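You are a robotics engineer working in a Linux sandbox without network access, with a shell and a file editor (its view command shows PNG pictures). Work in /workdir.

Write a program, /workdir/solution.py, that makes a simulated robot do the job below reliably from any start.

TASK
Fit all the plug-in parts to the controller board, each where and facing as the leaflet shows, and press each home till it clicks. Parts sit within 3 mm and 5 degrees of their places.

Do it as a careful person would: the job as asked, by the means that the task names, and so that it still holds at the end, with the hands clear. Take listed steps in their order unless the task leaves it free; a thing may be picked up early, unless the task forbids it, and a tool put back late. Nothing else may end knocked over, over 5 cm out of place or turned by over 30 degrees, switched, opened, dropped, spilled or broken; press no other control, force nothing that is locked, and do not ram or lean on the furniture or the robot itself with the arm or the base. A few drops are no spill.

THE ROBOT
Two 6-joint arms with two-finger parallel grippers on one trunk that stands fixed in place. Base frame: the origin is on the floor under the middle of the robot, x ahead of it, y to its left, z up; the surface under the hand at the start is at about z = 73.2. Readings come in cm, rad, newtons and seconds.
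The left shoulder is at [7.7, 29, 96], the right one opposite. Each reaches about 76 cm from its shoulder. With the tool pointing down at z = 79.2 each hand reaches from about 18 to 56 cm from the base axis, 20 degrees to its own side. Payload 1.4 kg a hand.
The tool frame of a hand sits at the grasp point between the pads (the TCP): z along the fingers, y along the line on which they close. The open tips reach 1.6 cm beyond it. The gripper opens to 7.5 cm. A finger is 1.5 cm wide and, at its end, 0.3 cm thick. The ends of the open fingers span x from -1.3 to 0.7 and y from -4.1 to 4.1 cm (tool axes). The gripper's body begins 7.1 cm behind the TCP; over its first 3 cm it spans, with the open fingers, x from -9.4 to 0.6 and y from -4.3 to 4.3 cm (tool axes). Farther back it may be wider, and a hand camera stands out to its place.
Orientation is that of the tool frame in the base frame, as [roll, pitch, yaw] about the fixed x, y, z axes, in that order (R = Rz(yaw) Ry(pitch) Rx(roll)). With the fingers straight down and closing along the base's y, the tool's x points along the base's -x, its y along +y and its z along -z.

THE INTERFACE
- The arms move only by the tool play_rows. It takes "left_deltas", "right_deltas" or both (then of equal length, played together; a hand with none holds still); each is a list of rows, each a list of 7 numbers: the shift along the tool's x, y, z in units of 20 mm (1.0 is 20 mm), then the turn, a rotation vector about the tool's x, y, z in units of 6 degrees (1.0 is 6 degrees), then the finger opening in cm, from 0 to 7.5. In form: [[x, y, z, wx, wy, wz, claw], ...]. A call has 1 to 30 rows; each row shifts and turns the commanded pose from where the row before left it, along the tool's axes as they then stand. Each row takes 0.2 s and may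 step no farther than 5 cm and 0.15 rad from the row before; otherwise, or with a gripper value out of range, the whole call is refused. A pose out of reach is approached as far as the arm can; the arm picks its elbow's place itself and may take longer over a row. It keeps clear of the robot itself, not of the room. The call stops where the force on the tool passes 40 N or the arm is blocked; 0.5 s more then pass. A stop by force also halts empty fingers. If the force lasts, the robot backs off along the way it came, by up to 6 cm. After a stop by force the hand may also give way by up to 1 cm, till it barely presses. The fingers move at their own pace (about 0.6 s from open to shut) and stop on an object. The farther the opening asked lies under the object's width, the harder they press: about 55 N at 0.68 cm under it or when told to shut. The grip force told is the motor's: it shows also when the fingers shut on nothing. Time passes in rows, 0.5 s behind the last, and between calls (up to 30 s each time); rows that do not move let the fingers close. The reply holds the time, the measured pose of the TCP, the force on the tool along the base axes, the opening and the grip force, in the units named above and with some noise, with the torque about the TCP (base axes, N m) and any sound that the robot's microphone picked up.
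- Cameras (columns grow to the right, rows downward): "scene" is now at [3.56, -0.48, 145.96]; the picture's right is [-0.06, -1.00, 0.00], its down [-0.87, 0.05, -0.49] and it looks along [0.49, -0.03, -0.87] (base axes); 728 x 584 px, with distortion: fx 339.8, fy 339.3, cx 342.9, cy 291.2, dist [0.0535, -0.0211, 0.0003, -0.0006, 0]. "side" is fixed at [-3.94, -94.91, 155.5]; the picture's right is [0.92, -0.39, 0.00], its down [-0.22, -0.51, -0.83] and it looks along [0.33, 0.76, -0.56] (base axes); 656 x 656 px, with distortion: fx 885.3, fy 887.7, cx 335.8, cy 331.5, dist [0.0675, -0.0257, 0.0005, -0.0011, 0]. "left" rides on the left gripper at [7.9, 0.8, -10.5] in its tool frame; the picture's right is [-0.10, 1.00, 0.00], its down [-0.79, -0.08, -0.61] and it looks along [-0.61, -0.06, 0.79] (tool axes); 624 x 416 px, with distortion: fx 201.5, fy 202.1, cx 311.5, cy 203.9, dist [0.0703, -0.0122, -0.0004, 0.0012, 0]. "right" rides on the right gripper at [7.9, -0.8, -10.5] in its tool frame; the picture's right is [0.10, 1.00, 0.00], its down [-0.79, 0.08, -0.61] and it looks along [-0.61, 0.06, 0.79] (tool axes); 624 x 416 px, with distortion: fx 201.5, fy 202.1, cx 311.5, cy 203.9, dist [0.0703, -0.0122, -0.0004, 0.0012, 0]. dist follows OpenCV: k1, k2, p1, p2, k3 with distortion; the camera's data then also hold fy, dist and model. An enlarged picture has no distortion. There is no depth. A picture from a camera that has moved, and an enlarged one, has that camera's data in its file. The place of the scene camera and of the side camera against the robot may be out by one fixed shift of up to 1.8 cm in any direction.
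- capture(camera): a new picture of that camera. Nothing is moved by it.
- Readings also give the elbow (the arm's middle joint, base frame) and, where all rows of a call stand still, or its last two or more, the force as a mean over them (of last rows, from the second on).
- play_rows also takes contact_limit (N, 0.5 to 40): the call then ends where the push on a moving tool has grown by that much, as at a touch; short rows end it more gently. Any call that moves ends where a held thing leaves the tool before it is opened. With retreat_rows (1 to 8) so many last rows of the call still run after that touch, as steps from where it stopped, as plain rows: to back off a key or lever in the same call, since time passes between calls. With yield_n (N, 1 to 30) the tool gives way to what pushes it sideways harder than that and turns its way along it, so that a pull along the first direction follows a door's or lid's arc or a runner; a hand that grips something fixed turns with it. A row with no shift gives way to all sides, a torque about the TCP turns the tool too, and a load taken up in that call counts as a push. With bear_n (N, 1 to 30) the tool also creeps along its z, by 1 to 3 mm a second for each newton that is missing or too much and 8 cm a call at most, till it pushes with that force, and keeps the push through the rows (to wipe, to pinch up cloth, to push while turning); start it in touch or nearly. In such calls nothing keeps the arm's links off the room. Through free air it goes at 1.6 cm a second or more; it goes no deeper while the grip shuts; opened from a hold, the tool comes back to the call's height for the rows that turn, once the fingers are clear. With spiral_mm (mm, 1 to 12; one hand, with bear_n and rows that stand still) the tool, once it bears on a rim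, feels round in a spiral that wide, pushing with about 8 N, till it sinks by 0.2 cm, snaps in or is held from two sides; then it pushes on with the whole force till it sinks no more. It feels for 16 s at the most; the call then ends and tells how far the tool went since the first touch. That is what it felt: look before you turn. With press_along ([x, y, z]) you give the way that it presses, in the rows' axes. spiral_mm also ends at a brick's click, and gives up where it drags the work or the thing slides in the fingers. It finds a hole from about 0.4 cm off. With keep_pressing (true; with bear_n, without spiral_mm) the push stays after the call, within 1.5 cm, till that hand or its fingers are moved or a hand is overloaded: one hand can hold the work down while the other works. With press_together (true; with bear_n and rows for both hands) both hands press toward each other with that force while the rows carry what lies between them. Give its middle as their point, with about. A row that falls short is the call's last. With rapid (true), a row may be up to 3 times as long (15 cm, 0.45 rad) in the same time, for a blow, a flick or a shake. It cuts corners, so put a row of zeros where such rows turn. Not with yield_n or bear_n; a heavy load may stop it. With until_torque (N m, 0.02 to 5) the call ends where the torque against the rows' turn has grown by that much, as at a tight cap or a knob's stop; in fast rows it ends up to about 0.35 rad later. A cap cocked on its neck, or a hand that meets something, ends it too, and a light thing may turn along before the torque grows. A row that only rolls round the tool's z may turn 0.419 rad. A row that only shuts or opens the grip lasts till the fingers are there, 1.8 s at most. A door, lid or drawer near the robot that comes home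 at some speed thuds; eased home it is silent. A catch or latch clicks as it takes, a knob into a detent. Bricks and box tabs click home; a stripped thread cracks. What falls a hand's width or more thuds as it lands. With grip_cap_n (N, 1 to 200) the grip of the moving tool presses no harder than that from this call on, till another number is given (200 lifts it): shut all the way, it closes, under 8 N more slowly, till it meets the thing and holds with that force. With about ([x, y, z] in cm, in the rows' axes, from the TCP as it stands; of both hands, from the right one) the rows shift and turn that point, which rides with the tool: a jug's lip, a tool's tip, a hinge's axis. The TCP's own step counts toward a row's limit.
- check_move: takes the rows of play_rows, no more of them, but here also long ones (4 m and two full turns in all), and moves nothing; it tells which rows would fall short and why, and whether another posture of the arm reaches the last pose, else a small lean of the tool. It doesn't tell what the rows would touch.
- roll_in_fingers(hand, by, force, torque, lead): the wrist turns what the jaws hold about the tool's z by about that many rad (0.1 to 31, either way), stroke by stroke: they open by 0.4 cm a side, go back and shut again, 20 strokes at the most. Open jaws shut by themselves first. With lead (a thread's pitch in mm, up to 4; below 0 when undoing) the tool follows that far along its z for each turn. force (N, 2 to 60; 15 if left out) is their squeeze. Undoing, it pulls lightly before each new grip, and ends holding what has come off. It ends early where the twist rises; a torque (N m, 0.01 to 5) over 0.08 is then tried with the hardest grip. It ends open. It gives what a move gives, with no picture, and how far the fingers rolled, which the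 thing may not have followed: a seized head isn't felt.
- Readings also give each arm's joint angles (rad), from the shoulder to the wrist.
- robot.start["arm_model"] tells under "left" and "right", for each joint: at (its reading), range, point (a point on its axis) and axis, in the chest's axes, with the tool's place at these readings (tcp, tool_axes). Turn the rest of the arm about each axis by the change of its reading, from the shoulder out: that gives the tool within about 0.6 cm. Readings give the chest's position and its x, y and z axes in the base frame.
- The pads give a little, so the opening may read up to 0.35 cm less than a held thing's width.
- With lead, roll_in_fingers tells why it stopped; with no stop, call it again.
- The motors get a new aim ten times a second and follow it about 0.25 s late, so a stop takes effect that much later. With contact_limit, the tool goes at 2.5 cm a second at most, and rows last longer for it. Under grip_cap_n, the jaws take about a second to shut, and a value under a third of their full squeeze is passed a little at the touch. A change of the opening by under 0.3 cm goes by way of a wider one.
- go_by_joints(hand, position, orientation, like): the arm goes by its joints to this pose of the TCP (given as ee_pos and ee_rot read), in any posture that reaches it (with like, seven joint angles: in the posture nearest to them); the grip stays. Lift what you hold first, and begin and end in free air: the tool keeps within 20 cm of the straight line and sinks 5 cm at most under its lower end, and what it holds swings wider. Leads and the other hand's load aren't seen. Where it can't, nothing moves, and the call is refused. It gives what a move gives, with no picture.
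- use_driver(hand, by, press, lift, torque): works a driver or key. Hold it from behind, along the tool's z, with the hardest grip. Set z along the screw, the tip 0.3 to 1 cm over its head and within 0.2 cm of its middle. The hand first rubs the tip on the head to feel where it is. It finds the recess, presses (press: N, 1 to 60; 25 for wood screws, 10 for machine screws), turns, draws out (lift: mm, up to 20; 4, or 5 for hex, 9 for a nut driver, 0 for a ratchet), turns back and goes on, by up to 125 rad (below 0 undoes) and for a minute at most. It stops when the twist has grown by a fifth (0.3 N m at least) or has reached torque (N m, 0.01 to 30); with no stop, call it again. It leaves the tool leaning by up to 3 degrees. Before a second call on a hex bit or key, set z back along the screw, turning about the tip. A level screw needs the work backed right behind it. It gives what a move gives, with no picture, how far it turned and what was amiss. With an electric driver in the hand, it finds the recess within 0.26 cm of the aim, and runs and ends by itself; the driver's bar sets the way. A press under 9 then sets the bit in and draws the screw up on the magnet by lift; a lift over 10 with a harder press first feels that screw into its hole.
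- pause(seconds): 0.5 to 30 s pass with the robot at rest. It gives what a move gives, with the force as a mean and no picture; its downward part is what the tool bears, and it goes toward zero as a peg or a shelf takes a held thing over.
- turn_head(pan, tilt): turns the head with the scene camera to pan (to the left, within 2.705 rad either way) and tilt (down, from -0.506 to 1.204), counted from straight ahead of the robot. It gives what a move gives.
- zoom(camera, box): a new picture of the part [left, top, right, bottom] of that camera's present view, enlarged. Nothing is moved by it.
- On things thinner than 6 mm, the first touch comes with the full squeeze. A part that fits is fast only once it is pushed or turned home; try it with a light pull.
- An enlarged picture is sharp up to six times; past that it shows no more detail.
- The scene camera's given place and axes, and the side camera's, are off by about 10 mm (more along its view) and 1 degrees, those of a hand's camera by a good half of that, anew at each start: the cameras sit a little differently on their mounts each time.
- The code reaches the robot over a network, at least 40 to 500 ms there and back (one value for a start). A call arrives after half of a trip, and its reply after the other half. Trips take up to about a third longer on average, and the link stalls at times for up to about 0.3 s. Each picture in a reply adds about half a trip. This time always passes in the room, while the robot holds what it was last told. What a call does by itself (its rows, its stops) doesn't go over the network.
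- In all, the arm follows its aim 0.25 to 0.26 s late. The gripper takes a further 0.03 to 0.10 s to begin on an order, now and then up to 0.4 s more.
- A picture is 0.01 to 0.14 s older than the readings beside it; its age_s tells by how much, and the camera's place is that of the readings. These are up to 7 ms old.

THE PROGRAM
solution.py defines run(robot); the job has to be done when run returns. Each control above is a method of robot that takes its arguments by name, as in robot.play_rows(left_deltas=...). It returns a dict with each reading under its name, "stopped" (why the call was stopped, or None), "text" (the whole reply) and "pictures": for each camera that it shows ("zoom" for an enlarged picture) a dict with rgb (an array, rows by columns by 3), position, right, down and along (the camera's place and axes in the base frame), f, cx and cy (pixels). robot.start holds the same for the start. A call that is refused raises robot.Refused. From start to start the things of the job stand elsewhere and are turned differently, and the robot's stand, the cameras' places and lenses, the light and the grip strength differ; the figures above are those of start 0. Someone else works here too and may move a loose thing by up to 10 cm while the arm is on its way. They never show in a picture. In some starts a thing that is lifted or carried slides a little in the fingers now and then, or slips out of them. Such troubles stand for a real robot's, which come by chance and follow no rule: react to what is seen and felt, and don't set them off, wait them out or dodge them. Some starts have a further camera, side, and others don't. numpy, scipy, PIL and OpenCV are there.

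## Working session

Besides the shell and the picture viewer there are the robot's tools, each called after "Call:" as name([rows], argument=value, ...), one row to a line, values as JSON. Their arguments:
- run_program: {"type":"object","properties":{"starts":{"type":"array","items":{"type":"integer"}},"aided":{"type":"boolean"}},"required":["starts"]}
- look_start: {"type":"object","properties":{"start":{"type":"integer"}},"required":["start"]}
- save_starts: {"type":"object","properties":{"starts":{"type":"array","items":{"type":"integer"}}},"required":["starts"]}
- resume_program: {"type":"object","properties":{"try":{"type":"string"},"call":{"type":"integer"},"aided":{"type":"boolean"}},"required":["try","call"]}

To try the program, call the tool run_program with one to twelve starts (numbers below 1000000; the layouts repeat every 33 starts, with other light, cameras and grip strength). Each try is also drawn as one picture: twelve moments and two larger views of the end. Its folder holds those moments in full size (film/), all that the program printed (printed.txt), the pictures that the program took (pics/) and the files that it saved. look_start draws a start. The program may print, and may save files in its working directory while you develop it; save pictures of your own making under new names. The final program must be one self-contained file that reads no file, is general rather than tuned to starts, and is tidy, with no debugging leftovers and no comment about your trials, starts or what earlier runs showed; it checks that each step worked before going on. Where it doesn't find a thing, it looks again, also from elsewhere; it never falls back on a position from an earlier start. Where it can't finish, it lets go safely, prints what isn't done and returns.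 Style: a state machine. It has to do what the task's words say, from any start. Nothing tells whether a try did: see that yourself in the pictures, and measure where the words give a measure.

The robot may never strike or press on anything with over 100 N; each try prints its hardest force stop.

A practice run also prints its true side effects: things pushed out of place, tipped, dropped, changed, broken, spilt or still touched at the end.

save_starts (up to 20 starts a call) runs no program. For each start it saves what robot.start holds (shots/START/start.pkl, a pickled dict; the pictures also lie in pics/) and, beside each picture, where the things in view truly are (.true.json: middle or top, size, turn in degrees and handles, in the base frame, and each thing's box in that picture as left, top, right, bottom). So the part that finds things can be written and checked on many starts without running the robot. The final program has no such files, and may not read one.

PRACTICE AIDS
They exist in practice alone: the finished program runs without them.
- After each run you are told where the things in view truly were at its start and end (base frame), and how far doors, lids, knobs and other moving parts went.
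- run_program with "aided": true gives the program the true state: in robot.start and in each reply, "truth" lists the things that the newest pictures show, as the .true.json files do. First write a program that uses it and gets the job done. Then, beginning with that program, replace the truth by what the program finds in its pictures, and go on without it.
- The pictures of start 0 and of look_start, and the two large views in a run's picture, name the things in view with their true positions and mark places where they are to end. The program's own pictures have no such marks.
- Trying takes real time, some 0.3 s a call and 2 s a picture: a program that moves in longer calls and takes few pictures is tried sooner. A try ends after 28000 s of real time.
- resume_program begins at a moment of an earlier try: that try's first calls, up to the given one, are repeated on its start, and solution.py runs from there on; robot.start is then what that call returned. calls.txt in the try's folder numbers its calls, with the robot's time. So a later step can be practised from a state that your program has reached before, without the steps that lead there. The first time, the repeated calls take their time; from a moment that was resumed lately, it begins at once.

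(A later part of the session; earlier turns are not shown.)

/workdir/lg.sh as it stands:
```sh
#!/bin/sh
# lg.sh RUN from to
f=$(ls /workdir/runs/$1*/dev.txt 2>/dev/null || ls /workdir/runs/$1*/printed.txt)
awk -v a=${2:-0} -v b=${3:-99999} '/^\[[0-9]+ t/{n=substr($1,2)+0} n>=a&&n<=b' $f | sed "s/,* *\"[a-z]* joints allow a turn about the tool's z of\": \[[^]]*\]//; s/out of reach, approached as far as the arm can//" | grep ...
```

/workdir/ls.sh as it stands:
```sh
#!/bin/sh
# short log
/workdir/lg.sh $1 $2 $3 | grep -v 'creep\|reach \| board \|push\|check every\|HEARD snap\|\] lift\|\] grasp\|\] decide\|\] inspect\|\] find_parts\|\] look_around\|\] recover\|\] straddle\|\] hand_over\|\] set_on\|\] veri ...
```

View /workdir/runs/036_start68/film.png

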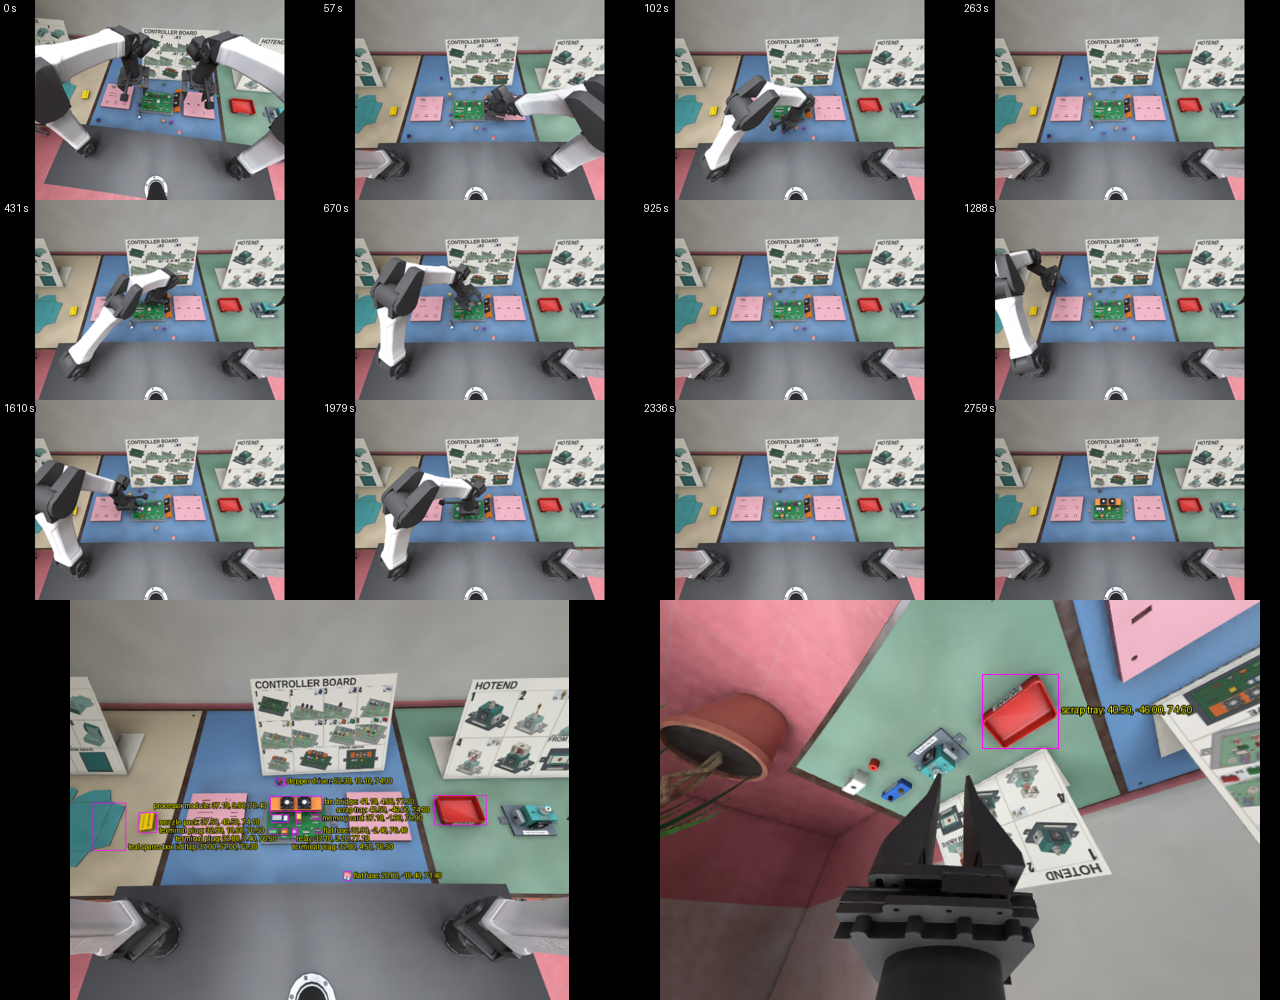

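```bash
cd /workdir; head -60 runs/036_start68/dev.txt | grep -v extra | cut -c1-150 | tail -42; ./ls.sh 036_start68 95 480 | grep -v extra | cut -c1-150 | head -150
```

```text
    relay [47.5 15.9 74.7] tilt 1 yaw 116 score 1.51
    card [44.4 33.  75. ] tilt 1 yaw -91 score 1.29
    green plug [51.7  1.  74.1] tilt 0 yaw -120 score 1.52
    orange plug [26.  -0.8 74.1] tilt 0 yaw -51 score 1.35
    grey plug [ 48.6 -27.1  74.1] tilt 0 yaw -46 score 1.60
    red fuse [41.1  0.2 75. ] tilt 0 yaw 0 score 1.00
    green fuse [ 46.6 -33.1  73.3] tilt 88 yaw -154 score 1.56
    bridge [40.  -8.9 74.7] tilt 51 yaw -0 score 1.28
[31 t68 r84] choose 
[31 t68 r84] approach blue driver
   plan 7.8 l y+15+ tip[-0.03, 0.0, 1.74] put [23.  6. 73.]
   #33 locate 0.80 [-0.5 -1.6 -0.1] [-0.4  -0.16  0.41]
   plan 7.4 l y+15+ tip[-0.03, 0.0, 1.46] put [23. 20. 73.]
[33 t83 r102] straddle blue driver
   #34 check every row is in reach
   reach 1 calls [ 0.03 -0.04  0.08]
   reach 4 calls [ 0.1   0.05 -0.14]
[39 t94 r108] grasp blue driver
[40 t96 r109] lift blue driver
[41 t98 r111] inspect blue driver
   #42 hold 0.55 w1.31 [ 0.9 -2.7 -0.9] [-0.37 -0.07  0.26]
[42 t98 r114] decide blue driver
   next 6.1 l y+15+ tip[-0.34, 0.08, 1.9] put [23.  6. 73.]
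[42 t98 r114] put_down blue driver
[47 t109 r121] choose 
[47 t109 r121] approach red fuse
   plan NONE
TROUBLE no way to pick up the red fuse
[47 t109 r147] recover red fuse
[50 t129 r157] look_around red fuse
[59 t130 r167] find_parts red fuse
[59 t130 r178] choose 
[59 t130 r178] approach red fuse
   plan NONE
TROUBLE no way to pick up the red fuse
[59 t130 r188] recover red fuse
[59 t130 r188] look_around red fuse
[68 t153 r205] find_parts red fuse
[68 t153 r220] choose 
[68 t153 r220] approach red fuse
   plan NONE
TROUBLE no way to pick up the red fuse
[95 t238] approach red fuse
 plan NONE
TROUBLE no way to pick up the red fuse
[104 t263] approach blue driver
 plan 2.9 l y+15+ tip[-0.46, 0.0, 1.46] fit
 #106 locate 0.66 None
TROUBLE the blue driver isn't where it was
[118 t293] approach blue driver
 plan 7.1 l y+0+ tip[0.04, 0.0, 1.6] fit
 #120 locate 1.09 [-0.1 -0.4 -0.2] [-0.15 -0.08 -0.17]
 plan 7.1 l y+0+ tip[0.04, 0.0, 1.6] fit
 #126 hold 0.78 w1.32 [ 0.3 -0.5 -0.5] [-0.05 -0.01 0.02]
 next 0.6 l y+0+ tip[-0.17, 0.02, 1.48] fit
[126 t323] align blue driver
 #128 hold 0.78 w1.32 [ 0.2 0.4 -0.1] [-0.02 -0. 0.02]
 off [ 0.08 -0.18 1.84] [-0.3 0.4 0. ] F [-5. 4. 0.] e -0.06 
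 #135 hold 0.78 w1.32 [ 0. 0. -0.2] [ 0.01 0.02 -0.01]
 TOUCH 0.48 [ 0.04 -0.11 -0.02] [-0.3 -0.3 0. ] F [ 0. -1. 4.] e -0.10 
[135 t338] press blue driver
 #143 home 0.73 [ 0. -0. -0.6] [-0.01 -0.01 0.04]
Fitted the blue driver (X).
[143 t349] approach blue driver
 plan 3.4 l y+15+ tip[-0.25, 0.0, 1.46] fit
 #145 locate 1.02 [-2.3 7.8 1. ] [ 0.17 -0.03 -0.27]
 plan 3.1 l y+15+ tip[-0.46, 0.0, 1.46] fit
 #153 hold 0.62 w1.31 [ 0.2 -2.3 -0.3] [-0.04 0. 0.08]
 next 1.3 l y+15+ tip[-0.44, 0.0, 1.62] fit
[153 t367] align blue driver
 #155 hold 0.62 w1.31 [ 0.1 -0.3 -0.2] [-0.04 0. 0.06]
 off [-0.01 0.04 1.72] [-0.2 -0.7 0.8] F [-0. 0. 2.] e -0.06 
 #166 hold 0.62 w1.31 [-0. -0.5 0. ] [-0.01 -0. 0.01]
 TOUCH 0.00 [-0.01 -0.36 -0.66] [-0.9 -0.6 -0.1] F [-1. 2. 0.] e -0.06 
 #177 hold 0.62 w1.25 [-0. -0.1 0.1] [ 0. -0. -0.01]
 TOUCH 0.00 [-0.02 -0.34 -0.83] [-1. -0.1 0.2] F [-2. 3. 2.] e -0.06 
 #187 hold 0.62 w1.25 [ 0. 0.1 -0. ] [ 0. 0. -0.]
 TOUCH 0.08 [-0.2 -0.15 -0.08] [-0.3 0.4 -0.2] F [-1. 2. 2.] e -0.80 
 #199 hold 0.62 w1.25 [-0.1 -0.2 0.1] [-0. -0. -0.]
 TOUCH 0.03 [ 0.15 -0.09 0.17] [ 0.3 0.1 -0.5] F [-2. 1. 4.] e -0.76 
 #211 hold 0.62 w1.25 [ 0. 0.1 -0. ] [ 0. 0. -0.]
 TOUCH 0.01 [ 0.08 -0.26 0.04] [-0.8 0.2 0.4] F [-3. 2. 5.] e -0.58 
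 #222 hold 0.62 w1.25 [-0. -0. 0.] [-0. -0. 0.]
 TOUCH 0.05 [ 0.18 -0.07 0.01] [-0.1 -0.4 -0.2] F [-2. 3. 3.] e -0.56 
 #228 hold 0.62 w1.25 [-0. -0. 0.] [ 0. -0. 0.]
 TOUCH 0.05 [0.18 0.05 0.02] [ 0.4 -0.5 -0.1] F [-3. 2. 3.] e -0.58 
 #240 hold 0.62 w1.25 [-0. -0. 0.] [-0. -0. 0.]
 TOUCH 0.05 [ 0.19 -0.07 -0. ] [-0.2 -0.2 -0. ] F [-2. 2. 4.] e -0.56 
 #247 hold 0.62 w1.25 [-0. 0. 0.] [ 0. -0. -0.]
 TOUCH 0.04 [ 0.19 -0.08 -0. ] [-0.1 -0.2 -0.2] F [-3. 4. 4.] e -0.56 
 #253 hold 0.62 w1.25 [ 0. -0. -0.] [-0. 0. 0.]
 TOUCH 0.04 [ 0.18 -0.03 -0. ] [ 0.3 -0.5 -0.2] F [0. 1. 5.] e -0.58 
TROUBLE the blue driver doesn't find its socket
[268 t509] approach blue driver
 plan 6.2 l y-105- tip[0.1, 0.0, 0.58] pass > x+15- tip[0.15, 0.22, 1.74] gap 0.67 3.7 [31. 1. 85.]
 #270 locate 0.33 None
TROUBLE the blue driver isn't where it was
[282 t543] approach blue driver
 plan 11.1 l y-105- tip[0.1, 0.0, 0.58] pass > x+15- tip[0.15, 0.22, 1.74] gap 0.67 3.7 [31. 1. 85.]
 #284 locate 0.40 None
TROUBLE the blue driver isn't where it was
[296 t578] approach blue driver
 plan 9.6 l y-30+ tip[-0.65, 0.0, 1.5] fit
 #298 locate 1.40 [1.4 1. 1.1] [ 0.15 0.23 -0. ]
 plan 11.0 l y-45+ tip[0.24, 0.0, 1.45] put [23. 6. 73.]
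 #304 hold 0.80 w1.26 [-0. 0.2 -0.4] [-0.01 -0.02 0.12]
 next 10.5 l y-45+ tip[0.37, 0.01, 1.71] put [23. 6. 73.]
[304 t607] put_down blue driver
[309 t621] approach blue driver
 plan 3.2 l y-15- tip[0.33, 0.0, 1.46] fit
 #311 locate 0.97 [-0. -0.8 -3. ] [-0.09 0.3 -0.07]
 plan 3.3 l y-15- tip[0.33, 0.0, 1.46] fit
 #317 hold 0.79 w1.29 [ 0.3 0.5 -0.4] [ 0.08 -0.02 0.08]
 next 1.2 l y-15- tip[0.27, -0.02, 1.44] fit
[317 t635] align blue driver
 #319 hold 0.79 w1.29 [ 0.1 0.2 -0.2] [ 0.02 -0. -0.04]
 off [-0.13 0.09 1.7 ] [-0.5 0.2 0.7] F [-0. -0. 2.] e -0.06 
 #324 hold 0.79 w1.29 [ 0. -0.3 0.1] [-0.02 0.01 0.03]
 TOUCH 0.97 [-0.03 -0.02 -0.12] [-0.2 0.5 -0.2] F [ 0. -2. 2.] e -0.12 
[324 t646] press blue driver
 #332 home 0.63 [-0.7 0.1 0.2] [0.04 0.03 0.05]
Fitted the blue driver (Y).
[332 t657] search blue driver
[367 t747] approach blue driver
 plan 11.1 l y-105- tip[0.1, 0.0, 0.58] pass > x+15- tip[0.15, 0.22, 1.74] gap 0.67 3.7 [31. 1. 85.]
 #369 locate 0.45 None
TROUBLE the blue driver isn't where it was
[381 t783] search blue driver
[416 t887] approach blue driver
 plan 11.1 l y-105- tip[0.1, 0.0, 0.58] pass > x+15- tip[0.15, 0.22, 1.74] gap 0.67 3.7 [31. 1. 85.]
 #418 locate 0.49 None
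TROUBLE the blue driver isn't where it was
[430 t922] search blue driver
[465 t1034] approach blue driver
 plan 11.1 l y-105- tip[0.1, 0.0, 0.58] pass > x+15- tip[0.15, 0.22, 1.74] gap 0.67 3.7 [31. 1. 85.]
 #467 locate 0.55 None
TROUBLE the blue driver isn't where it was
[479 t1070] search blue driver
```

```bash
cd /workdir; cat src/finder.py
```

```text
from scene import *

# ---------------------------------------------------------------- finding a part in a picture

ANY_SHADE, UPPER_SHADE, SIDE_SHADE = np.array([(0.3, 1.2), (1.9, 1.0), (0.7, 0.55)], np.float32)
SUNK = 1.1
BLACK, WHITE = MATERIAL_INDEX["black"], MATERIAL_INDEX["white"]


def likeness(misfit):
    return 1 / (1 + (misfit / 1.1) ** 3)


def render(model, T, C, rays):
    """The depth along each ray and the look of what it meets: twice the material, plus one on an upper face."""
    depth, hit, face = model.cast(C, rays)
    upper = T[2, face // 2] * (2 * (face % 2) - 1) > 0.6
    return depth, np.where(hit >= 0, 2 * model.material[hit] + upper, -1)


class Evidence:
    """For a grid over part of a picture: how much better each material explains it than what is known to be there."""

    def __init__(self, picture, camera, low, high, step, known, distance):
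        self.picture, self.camera, self.step = picture, camera, step
        self.uv = grid(low, high, step)
        self.rays = picture.rays(self.uv)
        self.rgb = sum(picture.sample(self.uv + 0.25 * step * np.array(d)) for d in ((1, 1), (1, -1), (-1, 1), (-1, -1))) / 4
        self.depth, look = np.full(self.uv.shape[:2], np.inf), np.full(self.uv.shape[:2], -1)
        self.blind = ~picture.inside(self.uv) | (self.rgb.max(2) < 1)
        for thing in known:
            C = inv(camera) @ thing.T
            near = within(picture, thing.model, C, self.uv)
            if near.any():
                depth, looks = render(thing.model, thing.T, C, self.rays[near])
                look[near] = np.where(depth < self.depth[near], looks, look[near])
                self.depth[near] = np.minimum(depth, self.depth[near])
                self.blind[near] |= np.isfinite(depth) & thing.rough
        for blocker, C in picture.blockers:
            self.blind |= np.isfinite(blocker.depths(C, self.rays.reshape(-1, 3))).reshape(self.blind.shape)
        around = self.surroundings(picture.f / distance)
        self.bounce = 0.65 + 0.35 * around[0] / (around[0] @ GREY + 1)[..., None]
        self.usual = np.max([likeness(1.7 * tint_misfit(self.rgb, colour, ANY_SHADE, 0.2)) for colour in around], axis=0)
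        self.usual = np.maximum(self.usual, self.stripes(distance))
        self.usual[cv2.erode((look >= 0).astype(np.uint8), np.ones((3, 3))) > 0] = 0
        for k in np.unique(look[look >= 0]):
            near = cv2.dilate((look == k).astype(np.uint8), np.ones((3, 3))) > 0
            shade = SHADES[k // 2] * (1 if k % 2 else SIDE_SHADE)
            misfit = tint_misfit(self.rgb[near], COLOURS[k // 2], shade, 0.25)
            self.usual[near] = np.maximum(self.usual[near], likeness(misfit * (1.5 if k % 2 else 0.9)))
        self.foam, self.gains = look == 2 * MATERIAL_INDEX["pink"] + 1, {}

    def surroundings(self, pixels_per_cm):
        """The prevailing colours at three places around each point."""
        picture = self.picture
        if picture.backdrop is None:
            shrink = int(pixels_per_cm / 3) + 1
            small = np.minimum(picture.image[shrink // 2::shrink, shrink // 2::shrink], 255).astype(np.uint8)
            padded = cv2.copyMakeBorder(small, *[20] * 4, cv2.BORDER_REFLECT)
            picture.backdrop = cv2.medianBlur(padded, 27)[20:-20, 20:-20].astype(np.float32), shrink
        small, shrink = picture.backdrop
        return [cv2.remap(small, (self.uv / shrink + side).astype(np.float32), None, cv2.INTER_LINEAR,
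                          borderMode=cv2.BORDER_REPLICATE) for side in ((0, 3), (6, -4), (-6, -4))]

    def stripes(self, distance):
        """How well each point is explained as part of a long seam or edge of the table."""
        V = inv(self.camera)
        P = self.rays * np.minimum((TABLE_GUESS - self.camera[2, 3]) / np.minimum(self.rays @ self.camera[2, :3], -1e-3),
                                   3 * distance)[..., None]
        best = 0
        for axis in V[:3, :2].T:
            ends = [self.picture.sample(self.picture.project(P + d * axis)) for d in (-9.0, 9.0)]
            best = np.maximum(best, np.minimum(*(likeness(1.7 * tint_misfit(self.rgb, c, ANY_SHADE, 0.2)) for c in ends)))
        return best

    def gain(self, material, upper):
        if (material, upper) not in self.gains:
            colour = COLOURS[material] if upper else COLOURS[material] * self.bounce
            like = likeness(tint_misfit(self.rgb, colour, SHADES[material] * (UPPER_SHADE if upper else SIDE_SHADE)))
            self.gains[material, upper] = np.where(self.blind, 0, like - np.maximum(self.usual, 0.3)).astype(np.float32)
        return self.gains[material, upper]

    def surplus(self, material):
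        return np.maximum(np.maximum(self.gain(material, 0), self.gain(material, 1)), 0)


def spots(evidence, kind, shares, distance, allowed, count):
    """The pixels around which patches of a part's size and of these colours are left unexplained."""
    sigma = 0.4 * kind.model.radius * evidence.picture.f / distance / evidence.step
    amount = 1.0
    for material, share in shares.items():
        surplus = evidence.surplus(material) * allowed
        patches = cv2.GaussianBlur(surplus, (0, 0), sigma) - cv2.GaussianBlur(surplus, (0, 0), 2.5 * sigma)
        amount = amount * (np.maximum(patches, 0) + 0.005) ** (share ** 0.5 / sum(s ** 0.5 for s in shares.values()))
    found, least = [], max(0.1 * amount.max(), 0.012)
    while len(found) < count and amount.max() > least:
        v, u = np.unravel_index(amount.argmax(), amount.shape)
        found.append(evidence.uv[v, u])
        cv2.circle(amount, (int(u), int(v)), int(2.4 * sigma), 0, -1)
    return found


class Sighting:
    """A part's pose in the base frame, with how well its areas and its edges agree with the picture."""

    def __init__(self, T, areas, edges):
        self.T, self.areas, self.edges, self.score = T, areas, edges, areas + edges


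class Search:
    """The search for one kind of part around a pixel, in every way that it can lie."""

    def __init__(self, kind, picture, camera, pixel, bench, known):
        self.kind, self.model, self.picture, self.camera, self.known = kind, kind.model, picture, camera, known
        self.ray = camera[:3, :3] @ picture.rays(pixel)
        distance = (bench.table + 1.5 - camera[2, 3]) / self.ray[2]
        self.cell = self.model.radius ** 0.7 / 17
        self.play = int(0.45 * self.model.radius / self.cell)
        step = self.cell * picture.f / distance
        half = (1.45 * self.model.radius / self.cell + self.play + 4) * step
        self.seen = Evidence(picture, camera, pixel - half, pixel + half, step, known, distance)
        self.gains = np.zeros((2 * len(MATERIALS) + 1,) + self.seen.depth.shape, np.float32)
        for m in np.unique(self.model.material):
            self.gains[2 * m:2 * m + 2] = self.seen.gain(m, 0), self.seen.gain(m, 1)
        self.gains[-1] = -0.5 * self.seen.surplus(kind.colour)
        if kind.colour == BLACK:
            level, visible = self.seen.rgb.mean(2), ~self.seen.blind
            for upper, dark in enumerate((45, 85)):
                light = np.clip(level / dark - 1, 0, 0.5) * visible
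                self.gains[2 * BLACK + upper] = np.clip(self.gains[2 * BLACK + upper], -0.15, 0.15) - cv2.erode(light, np.ones((5, 5)))
                self.gains[2 * WHITE + upper] = np.maximum(self.gains[2 * WHITE + upper], 1.5 * light - 0.5 * visible)
            self.gains[-1] = -0.25 * self.seen.surplus(BLACK) - 0.5 * self.seen.surplus(WHITE)
        a, b, c = self.model.high - self.model.low
        self.area = (a * b + b * c + a * c) / 3
        self.floors = self.find_floors(bench)

    def on_ray(self, z, ray=None):
        ray = self.ray if ray is None else ray
        return self.camera[:3, 3] + ray * (z - self.camera[2, 3]) / ray[2]

    def find_floors(self, bench):
        """The heights of the surfaces that the part may lie on here."""
        around = grid((-0.8, -0.8), (0.9, 0.9), 0.2).reshape(-1, 2)
        floors = []
        for z in bench.table + np.array([0.0, 0.8, Bench.FOAM_HEIGHT, BOARD_HEIGHT, BOARD_HEIGHT + 0.9]):
            heights = np.concatenate([bench.relief.at(self.on_ray(z + h)[:2] + around) for h in (0.3, 1.2)])
            if np.mean(np.abs(heights - z) < 0.25) > 0.08:
                floors.append(z)
        return [(z, z > bench.table + 1.2) for z in floors or [bench.table]]

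    def rate(self, T, play):
        """How well the areas agree at the best small shift of the pose T, and the pose so shifted."""
        seen, C = self.seen, inv(self.camera) @ T
        corners = (self.picture.project(apply(C, self.model.outline)) - seen.uv[0, 0]) / seen.step
        limits = np.array(seen.depth.shape[::-1]) - play
        (u0, v0), (u1, v1) = (np.clip(c, play, limits).astype(int) for c in (corners.min(0) - 2, corners.max(0) + 4))
        if min(u1 - u0, v1 - v0) < 3:
            return -1.0, T
        depth, look = (a.reshape(v1 - v0, -1) for a in render(self.model, T, C, seen.rays[v0:v1, u0:u1].reshape(-1, 3)))
        v, u = np.nonzero(cv2.dilate((look >= 0).astype(np.uint8), np.ones((5, 5))))
        look, depth = look[v, u], np.where(look >= 0, depth, 0)[v, u]
        shifts = grid((-play, -play), (play + 1, play + 1), 2 if play > 3 else 1).reshape(-1, 2)
        v, u = v + v0 + shifts[:, 1:], u + u0 + shifts[:, :1]
        scores = (self.gains[look, v, u] * (depth < seen.depth[v, u] + 0.05)).sum(1) * self.cell ** 2 / self.area
        middle = apply(C, self.model.centre)
        ray = self.picture.rays(self.picture.project(middle) + seen.step * shifts[scores.argmax()])
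        middle = apply(T, self.model.centre)
        return scores.max(), shifted(T, self.on_ray(middle[2], self.camera[:3, :3] @ ray) - middle)

    def lying(self, R, floor, ray=None):
        """The pose with the turn R, its middle on the ray and its lowest point on the floor."""
        z = floor - ((self.model.corners - self.model.centre) @ R[2]).min()
        return pose(R, self.on_ray(z, ray) - R @ self.model.centre)

    def climb(self, score, T, floor):
        for step in (0.2, 0.2, 0.2, 0.1, 0.1):
            ray = apply(T, self.model.centre) - self.camera[:3, 3]
            tries = [self.rate(self.lying(rot(s * step * axis) @ T[:3, :3], floor, ray), 2) for axis in np.eye(3) for s in (-1, 1)]
            score, T = max(tries + [(score + 0.01, T)], key=lambda t: t[0])
        return T

    def polish(self, T, firm):
        """Fit the edges from the pose T on; firm keeps its tilt."""
        picture, V = self.picture, inv(self.camera)
        blockers, picture.blockers = picture.blockers, picture.blockers + [
            (thing.model, V @ thing.T) for thing in self.known
            if np.linalg.norm(thing.middle - T[:3, 3]) < thing.model.radius + self.model.radius + 2]
        tilt, first = 0.03 if firm else 0.2, max(2.5, 1.8 * self.seen.step)
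        got = fit(self.model, [(picture, self.camera)], T, (first, 0.7 * first, 2.5, 2, 2),
                  (T, information((tilt, tilt, 0.5), (2, 2, 0.15 if firm else 0.4))), max(2.5, self.seen.step))
        picture.blockers = blockers
        return Sighting(got.T, self.rate(got.T, 0)[0], got.support * min(1.0, got.count / 40))

    def best(self, keep=5):
        """The best sightings, the best one first."""
        tries = []
        for k, rest in enumerate(self.kind.rests):
            floors = [z for z, _ in self.floors] + [z - SUNK for z, soft in self.floors if soft and k == 0]
            for floor in floors:
                for yaw in np.arange(0, math.pi * (1 if self.kind.reversible and abs(rest[2, 2]) > 0.9 else 2), math.pi / 9):
                    tries.append((*self.rate(self.lying(rz(yaw) @ rest, floor), self.play), floor))
        tries.sort(key=lambda t: -t[0])
        chosen = []
        for score, T, floor in tries:
            if len(chosen) < keep and all(angle_between(T, c[1]) > 0.6 or abs(floor - c[2]) > 0.5 for c in chosen):
                chosen.append((*self.rate(T, 2), floor))
        found = [self.polish(T, True) for _, T, _ in chosen]
        if max(s.edges for s in found) < 0.7:
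            for sighting in (self.polish(self.climb(*c), False) for c in chosen):
                sighting.score -= 0.06
                found.append(sighting)
        return sorted(found, key=lambda s: -s.score)


class Sweep:
    """The search for several parts all over a picture."""

    SURE, DOUBTFUL = 1.08, 0.6

    def __init__(self, picture, camera, bench, known, distance):
        self.picture, self.camera, self.bench, self.distance = picture, camera, bench, distance
        self.known, self.tried = bench.things + known, []
        step = max(2, round(0.15 * picture.f / distance))
        self.seen = Evidence(picture, camera, np.zeros(2), picture.size, step, self.known, distance)
        rays = self.seen.rays @ camera[:3, :3].T
        P = camera[:3, 3] + rays * (bench.table - camera[2, 3]) / np.minimum(rays[..., 2:], -1e-3)
        x, y, _ = np.moveaxis(apply(inv(bench.board.T), P), 2, 0)
        self.allowed = (np.abs(x) < 52) & (y > -23) & (P[..., 0] < 78)

    def claim(self, thing):
        self.known.append(thing)
        C = inv(self.camera) @ thing.T
        near = within(self.picture, thing.model, C, self.seen.uv)
        self.allowed[near] &= ~np.isfinite(thing.model.depths(C, self.seen.rays[near]))

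    def confirm(self, part):
        """Whether a part is still seen in its pose."""
        V, distance = inv(self.camera), np.linalg.norm(part.middle - self.camera[:3, 3])
        search = Search(part.kind, self.picture, self.camera, self.picture.project(apply(V, part.middle)), self.bench, self.known)
        start = self.camera @ best_shift(part.model, self.picture, V @ part.T, 0.6 * self.picture.f / distance, 3.0)
        sighting = search.polish(start, True)
        if sighting.score < 0.95 or angle_between(sighting.T, part.T) > 0.2:
            return False
        self.claim(part)
        return True

    def pixels(self, kind, thorough):
        """Where to search for a kind of part; for a drab one in the foams first."""
        plain = [{m: 1.0} for m in kind.shares if m != BLACK]
        tries = [(shares, self.allowed, 4) for shares in plain] if thorough else [(kind.shares, self.allowed, 3)]
        if kind.drab and not thorough:
            tries.insert(0, (plain[0], self.allowed & self.seen.foam, 1))
        for shares, allowed, count in tries:
            for pixel in spots(self.seen, kind, shares, self.distance, allowed, count):
                if not any(k is kind and np.linalg.norm(p - pixel) < 4 * self.seen.step for k, p in self.tried):
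                    self.tried.append((kind, pixel))
                    yield pixel

    def sightings(self, part, thorough):
        for pixel in self.pixels(part.kind, thorough):
            sighting = Search(part.kind, self.picture, self.camera, pixel, self.bench, self.known).best(4)[0]
            middle = apply(sighting.T, part.model.centre)
            if sighting.T[2, 2] > 0.95:
                sighting.score += 0.2 if self.bench.in_foam(middle) else 0.06
            if len(part.missed_from(middle)) < 2:
                yield sighting

    def find(self, parts):
        """Set the poses of the parts that are seen; gives those that are not."""
        missing, doubtful = sorted(parts, key=lambda part: (part.kind.drab, -part.model.radius)), []
        for thorough in (False, True):
            for part in list(missing):
                for sighting in self.sightings(part, thorough):
                    if sighting.score > self.SURE + 0.2 * part.kind.drab:
                        part.T, part.score = sighting.T, sighting.score
                        self.claim(part)
                        missing.remove(part)
                        break
                    doubtful.append((sighting, part.kind))
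        for sighting, kind in sorted(doubtful, key=lambda d: -d[0].score):
            part, middle = next((p for p in missing if p.kind is kind), None), apply(sighting.T, kind.model.centre)
            taken = any(np.linalg.norm(thing.middle - middle) < 1.5 for thing in self.known if isinstance(thing, Part))
            if part is not None and sighting.score > self.DOUBTFUL and not taken:
                part.T, part.score = sighting.T, sighting.score
                self.claim(part)
                missing.remove(part)
        return missing
```

```bash
cd /workdir; cat view.py; python view.py 036_start68 m.jpg 420 4 106 145 153 166 199 253 270 284 369 418 467 33
```

```text
"""view.py run out.jpg size cols n1 n2 ... : overlays of hand pictures (prefix r: raw, w: whole)"""
import sys;sys.path.insert(0,'/workdir/src')
from devlib import *
import job
from job import *
run=glob.glob('/workdir/runs/%s*'%sys.argv[1])[0];size=int(sys.argv[3]);cols=int(sys.argv[4])
L=pickle.load(open(run+'/log.pkl','rb'));log={e['n']:e for e in L['log']}
def picture_of(run,n):
    F=sorted((f for f in glob.glob(run+'/pics/*.png') if not os.path.basename(f).startswith('000')),key=lambda f:int(os.path.basename(f).split('_')[0]))
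    calls=[l.split()[:4] for l in open(run+'/calls.txt')]
    ns=[int(c[0].strip('.:')) for c in calls if len(c)>1 and any(w.startswith(('zoom','capture')) for w in c[1:])]
    return load(F[ns.index(n)])
if __name__=='__main__':
    ims=[]
    for a in sys.argv[5:]:
        n=int(a.lstrip('rw'));e=log[n];p=picture_of(run,n);items=[]
        if e['kind']:
            m=KINDS[e['kind']].model
            if 'C2' in e: items.append((m,e['C2']))
            elif e.get('found') is not None: items.append((m,inv(e['camera'])@e['found']))
            elif e.get('got') is not None: items.append((m,e['got']))
            elif e['T'] is not None: items.append((m,inv(e['camera'])@e['T']))
        if 'w' in a or not items: lo=np.zeros(2,int);hi=p.size
        else:
            uv=p.project(apply(items[0][1],m.outline));c=(uv.min(0)+uv.max(0))/2;h=np.ptp(uv,axis=0).max()*0.85
            lo=np.clip(c-h,0,p.size-60).astype(int);hi=np.clip(c+h,lo+60,p.size).astype(int)
        if 'board' in e: items.append((board_with([STEPS[k] for k in e['fitted']]),e['board']))
        s=size/max(hi-lo)
        im=cv2.resize(p.rgb[lo[1]:hi[1],lo[0]:hi[0],::-1],None,fx=s,fy=s,interpolation=cv2.INTER_CUBIC)
        hulls=gripper_hulls(inv(e['mount']),e['width']);p.blockers=hulls[:1]+hulls[3:]
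        if 'r' not in a:
            for k,(m,C) in enumerate(items):
                E=Edges(m,p,C,3);p.blockers.append((m,C))
                for q in (p.project(apply(C,E.P))-lo+.5)*s-.5: cv2.circle(im,(int(q[0]*16),int(q[1]*16)),12,[(0,255,255),(255,0,255)][k],-1,cv2.LINE_AA,4)
        ims.append(im)
    montage(ims,cols,'/workdir/tmp/'+sys.argv[2],sys.argv[5:])
```

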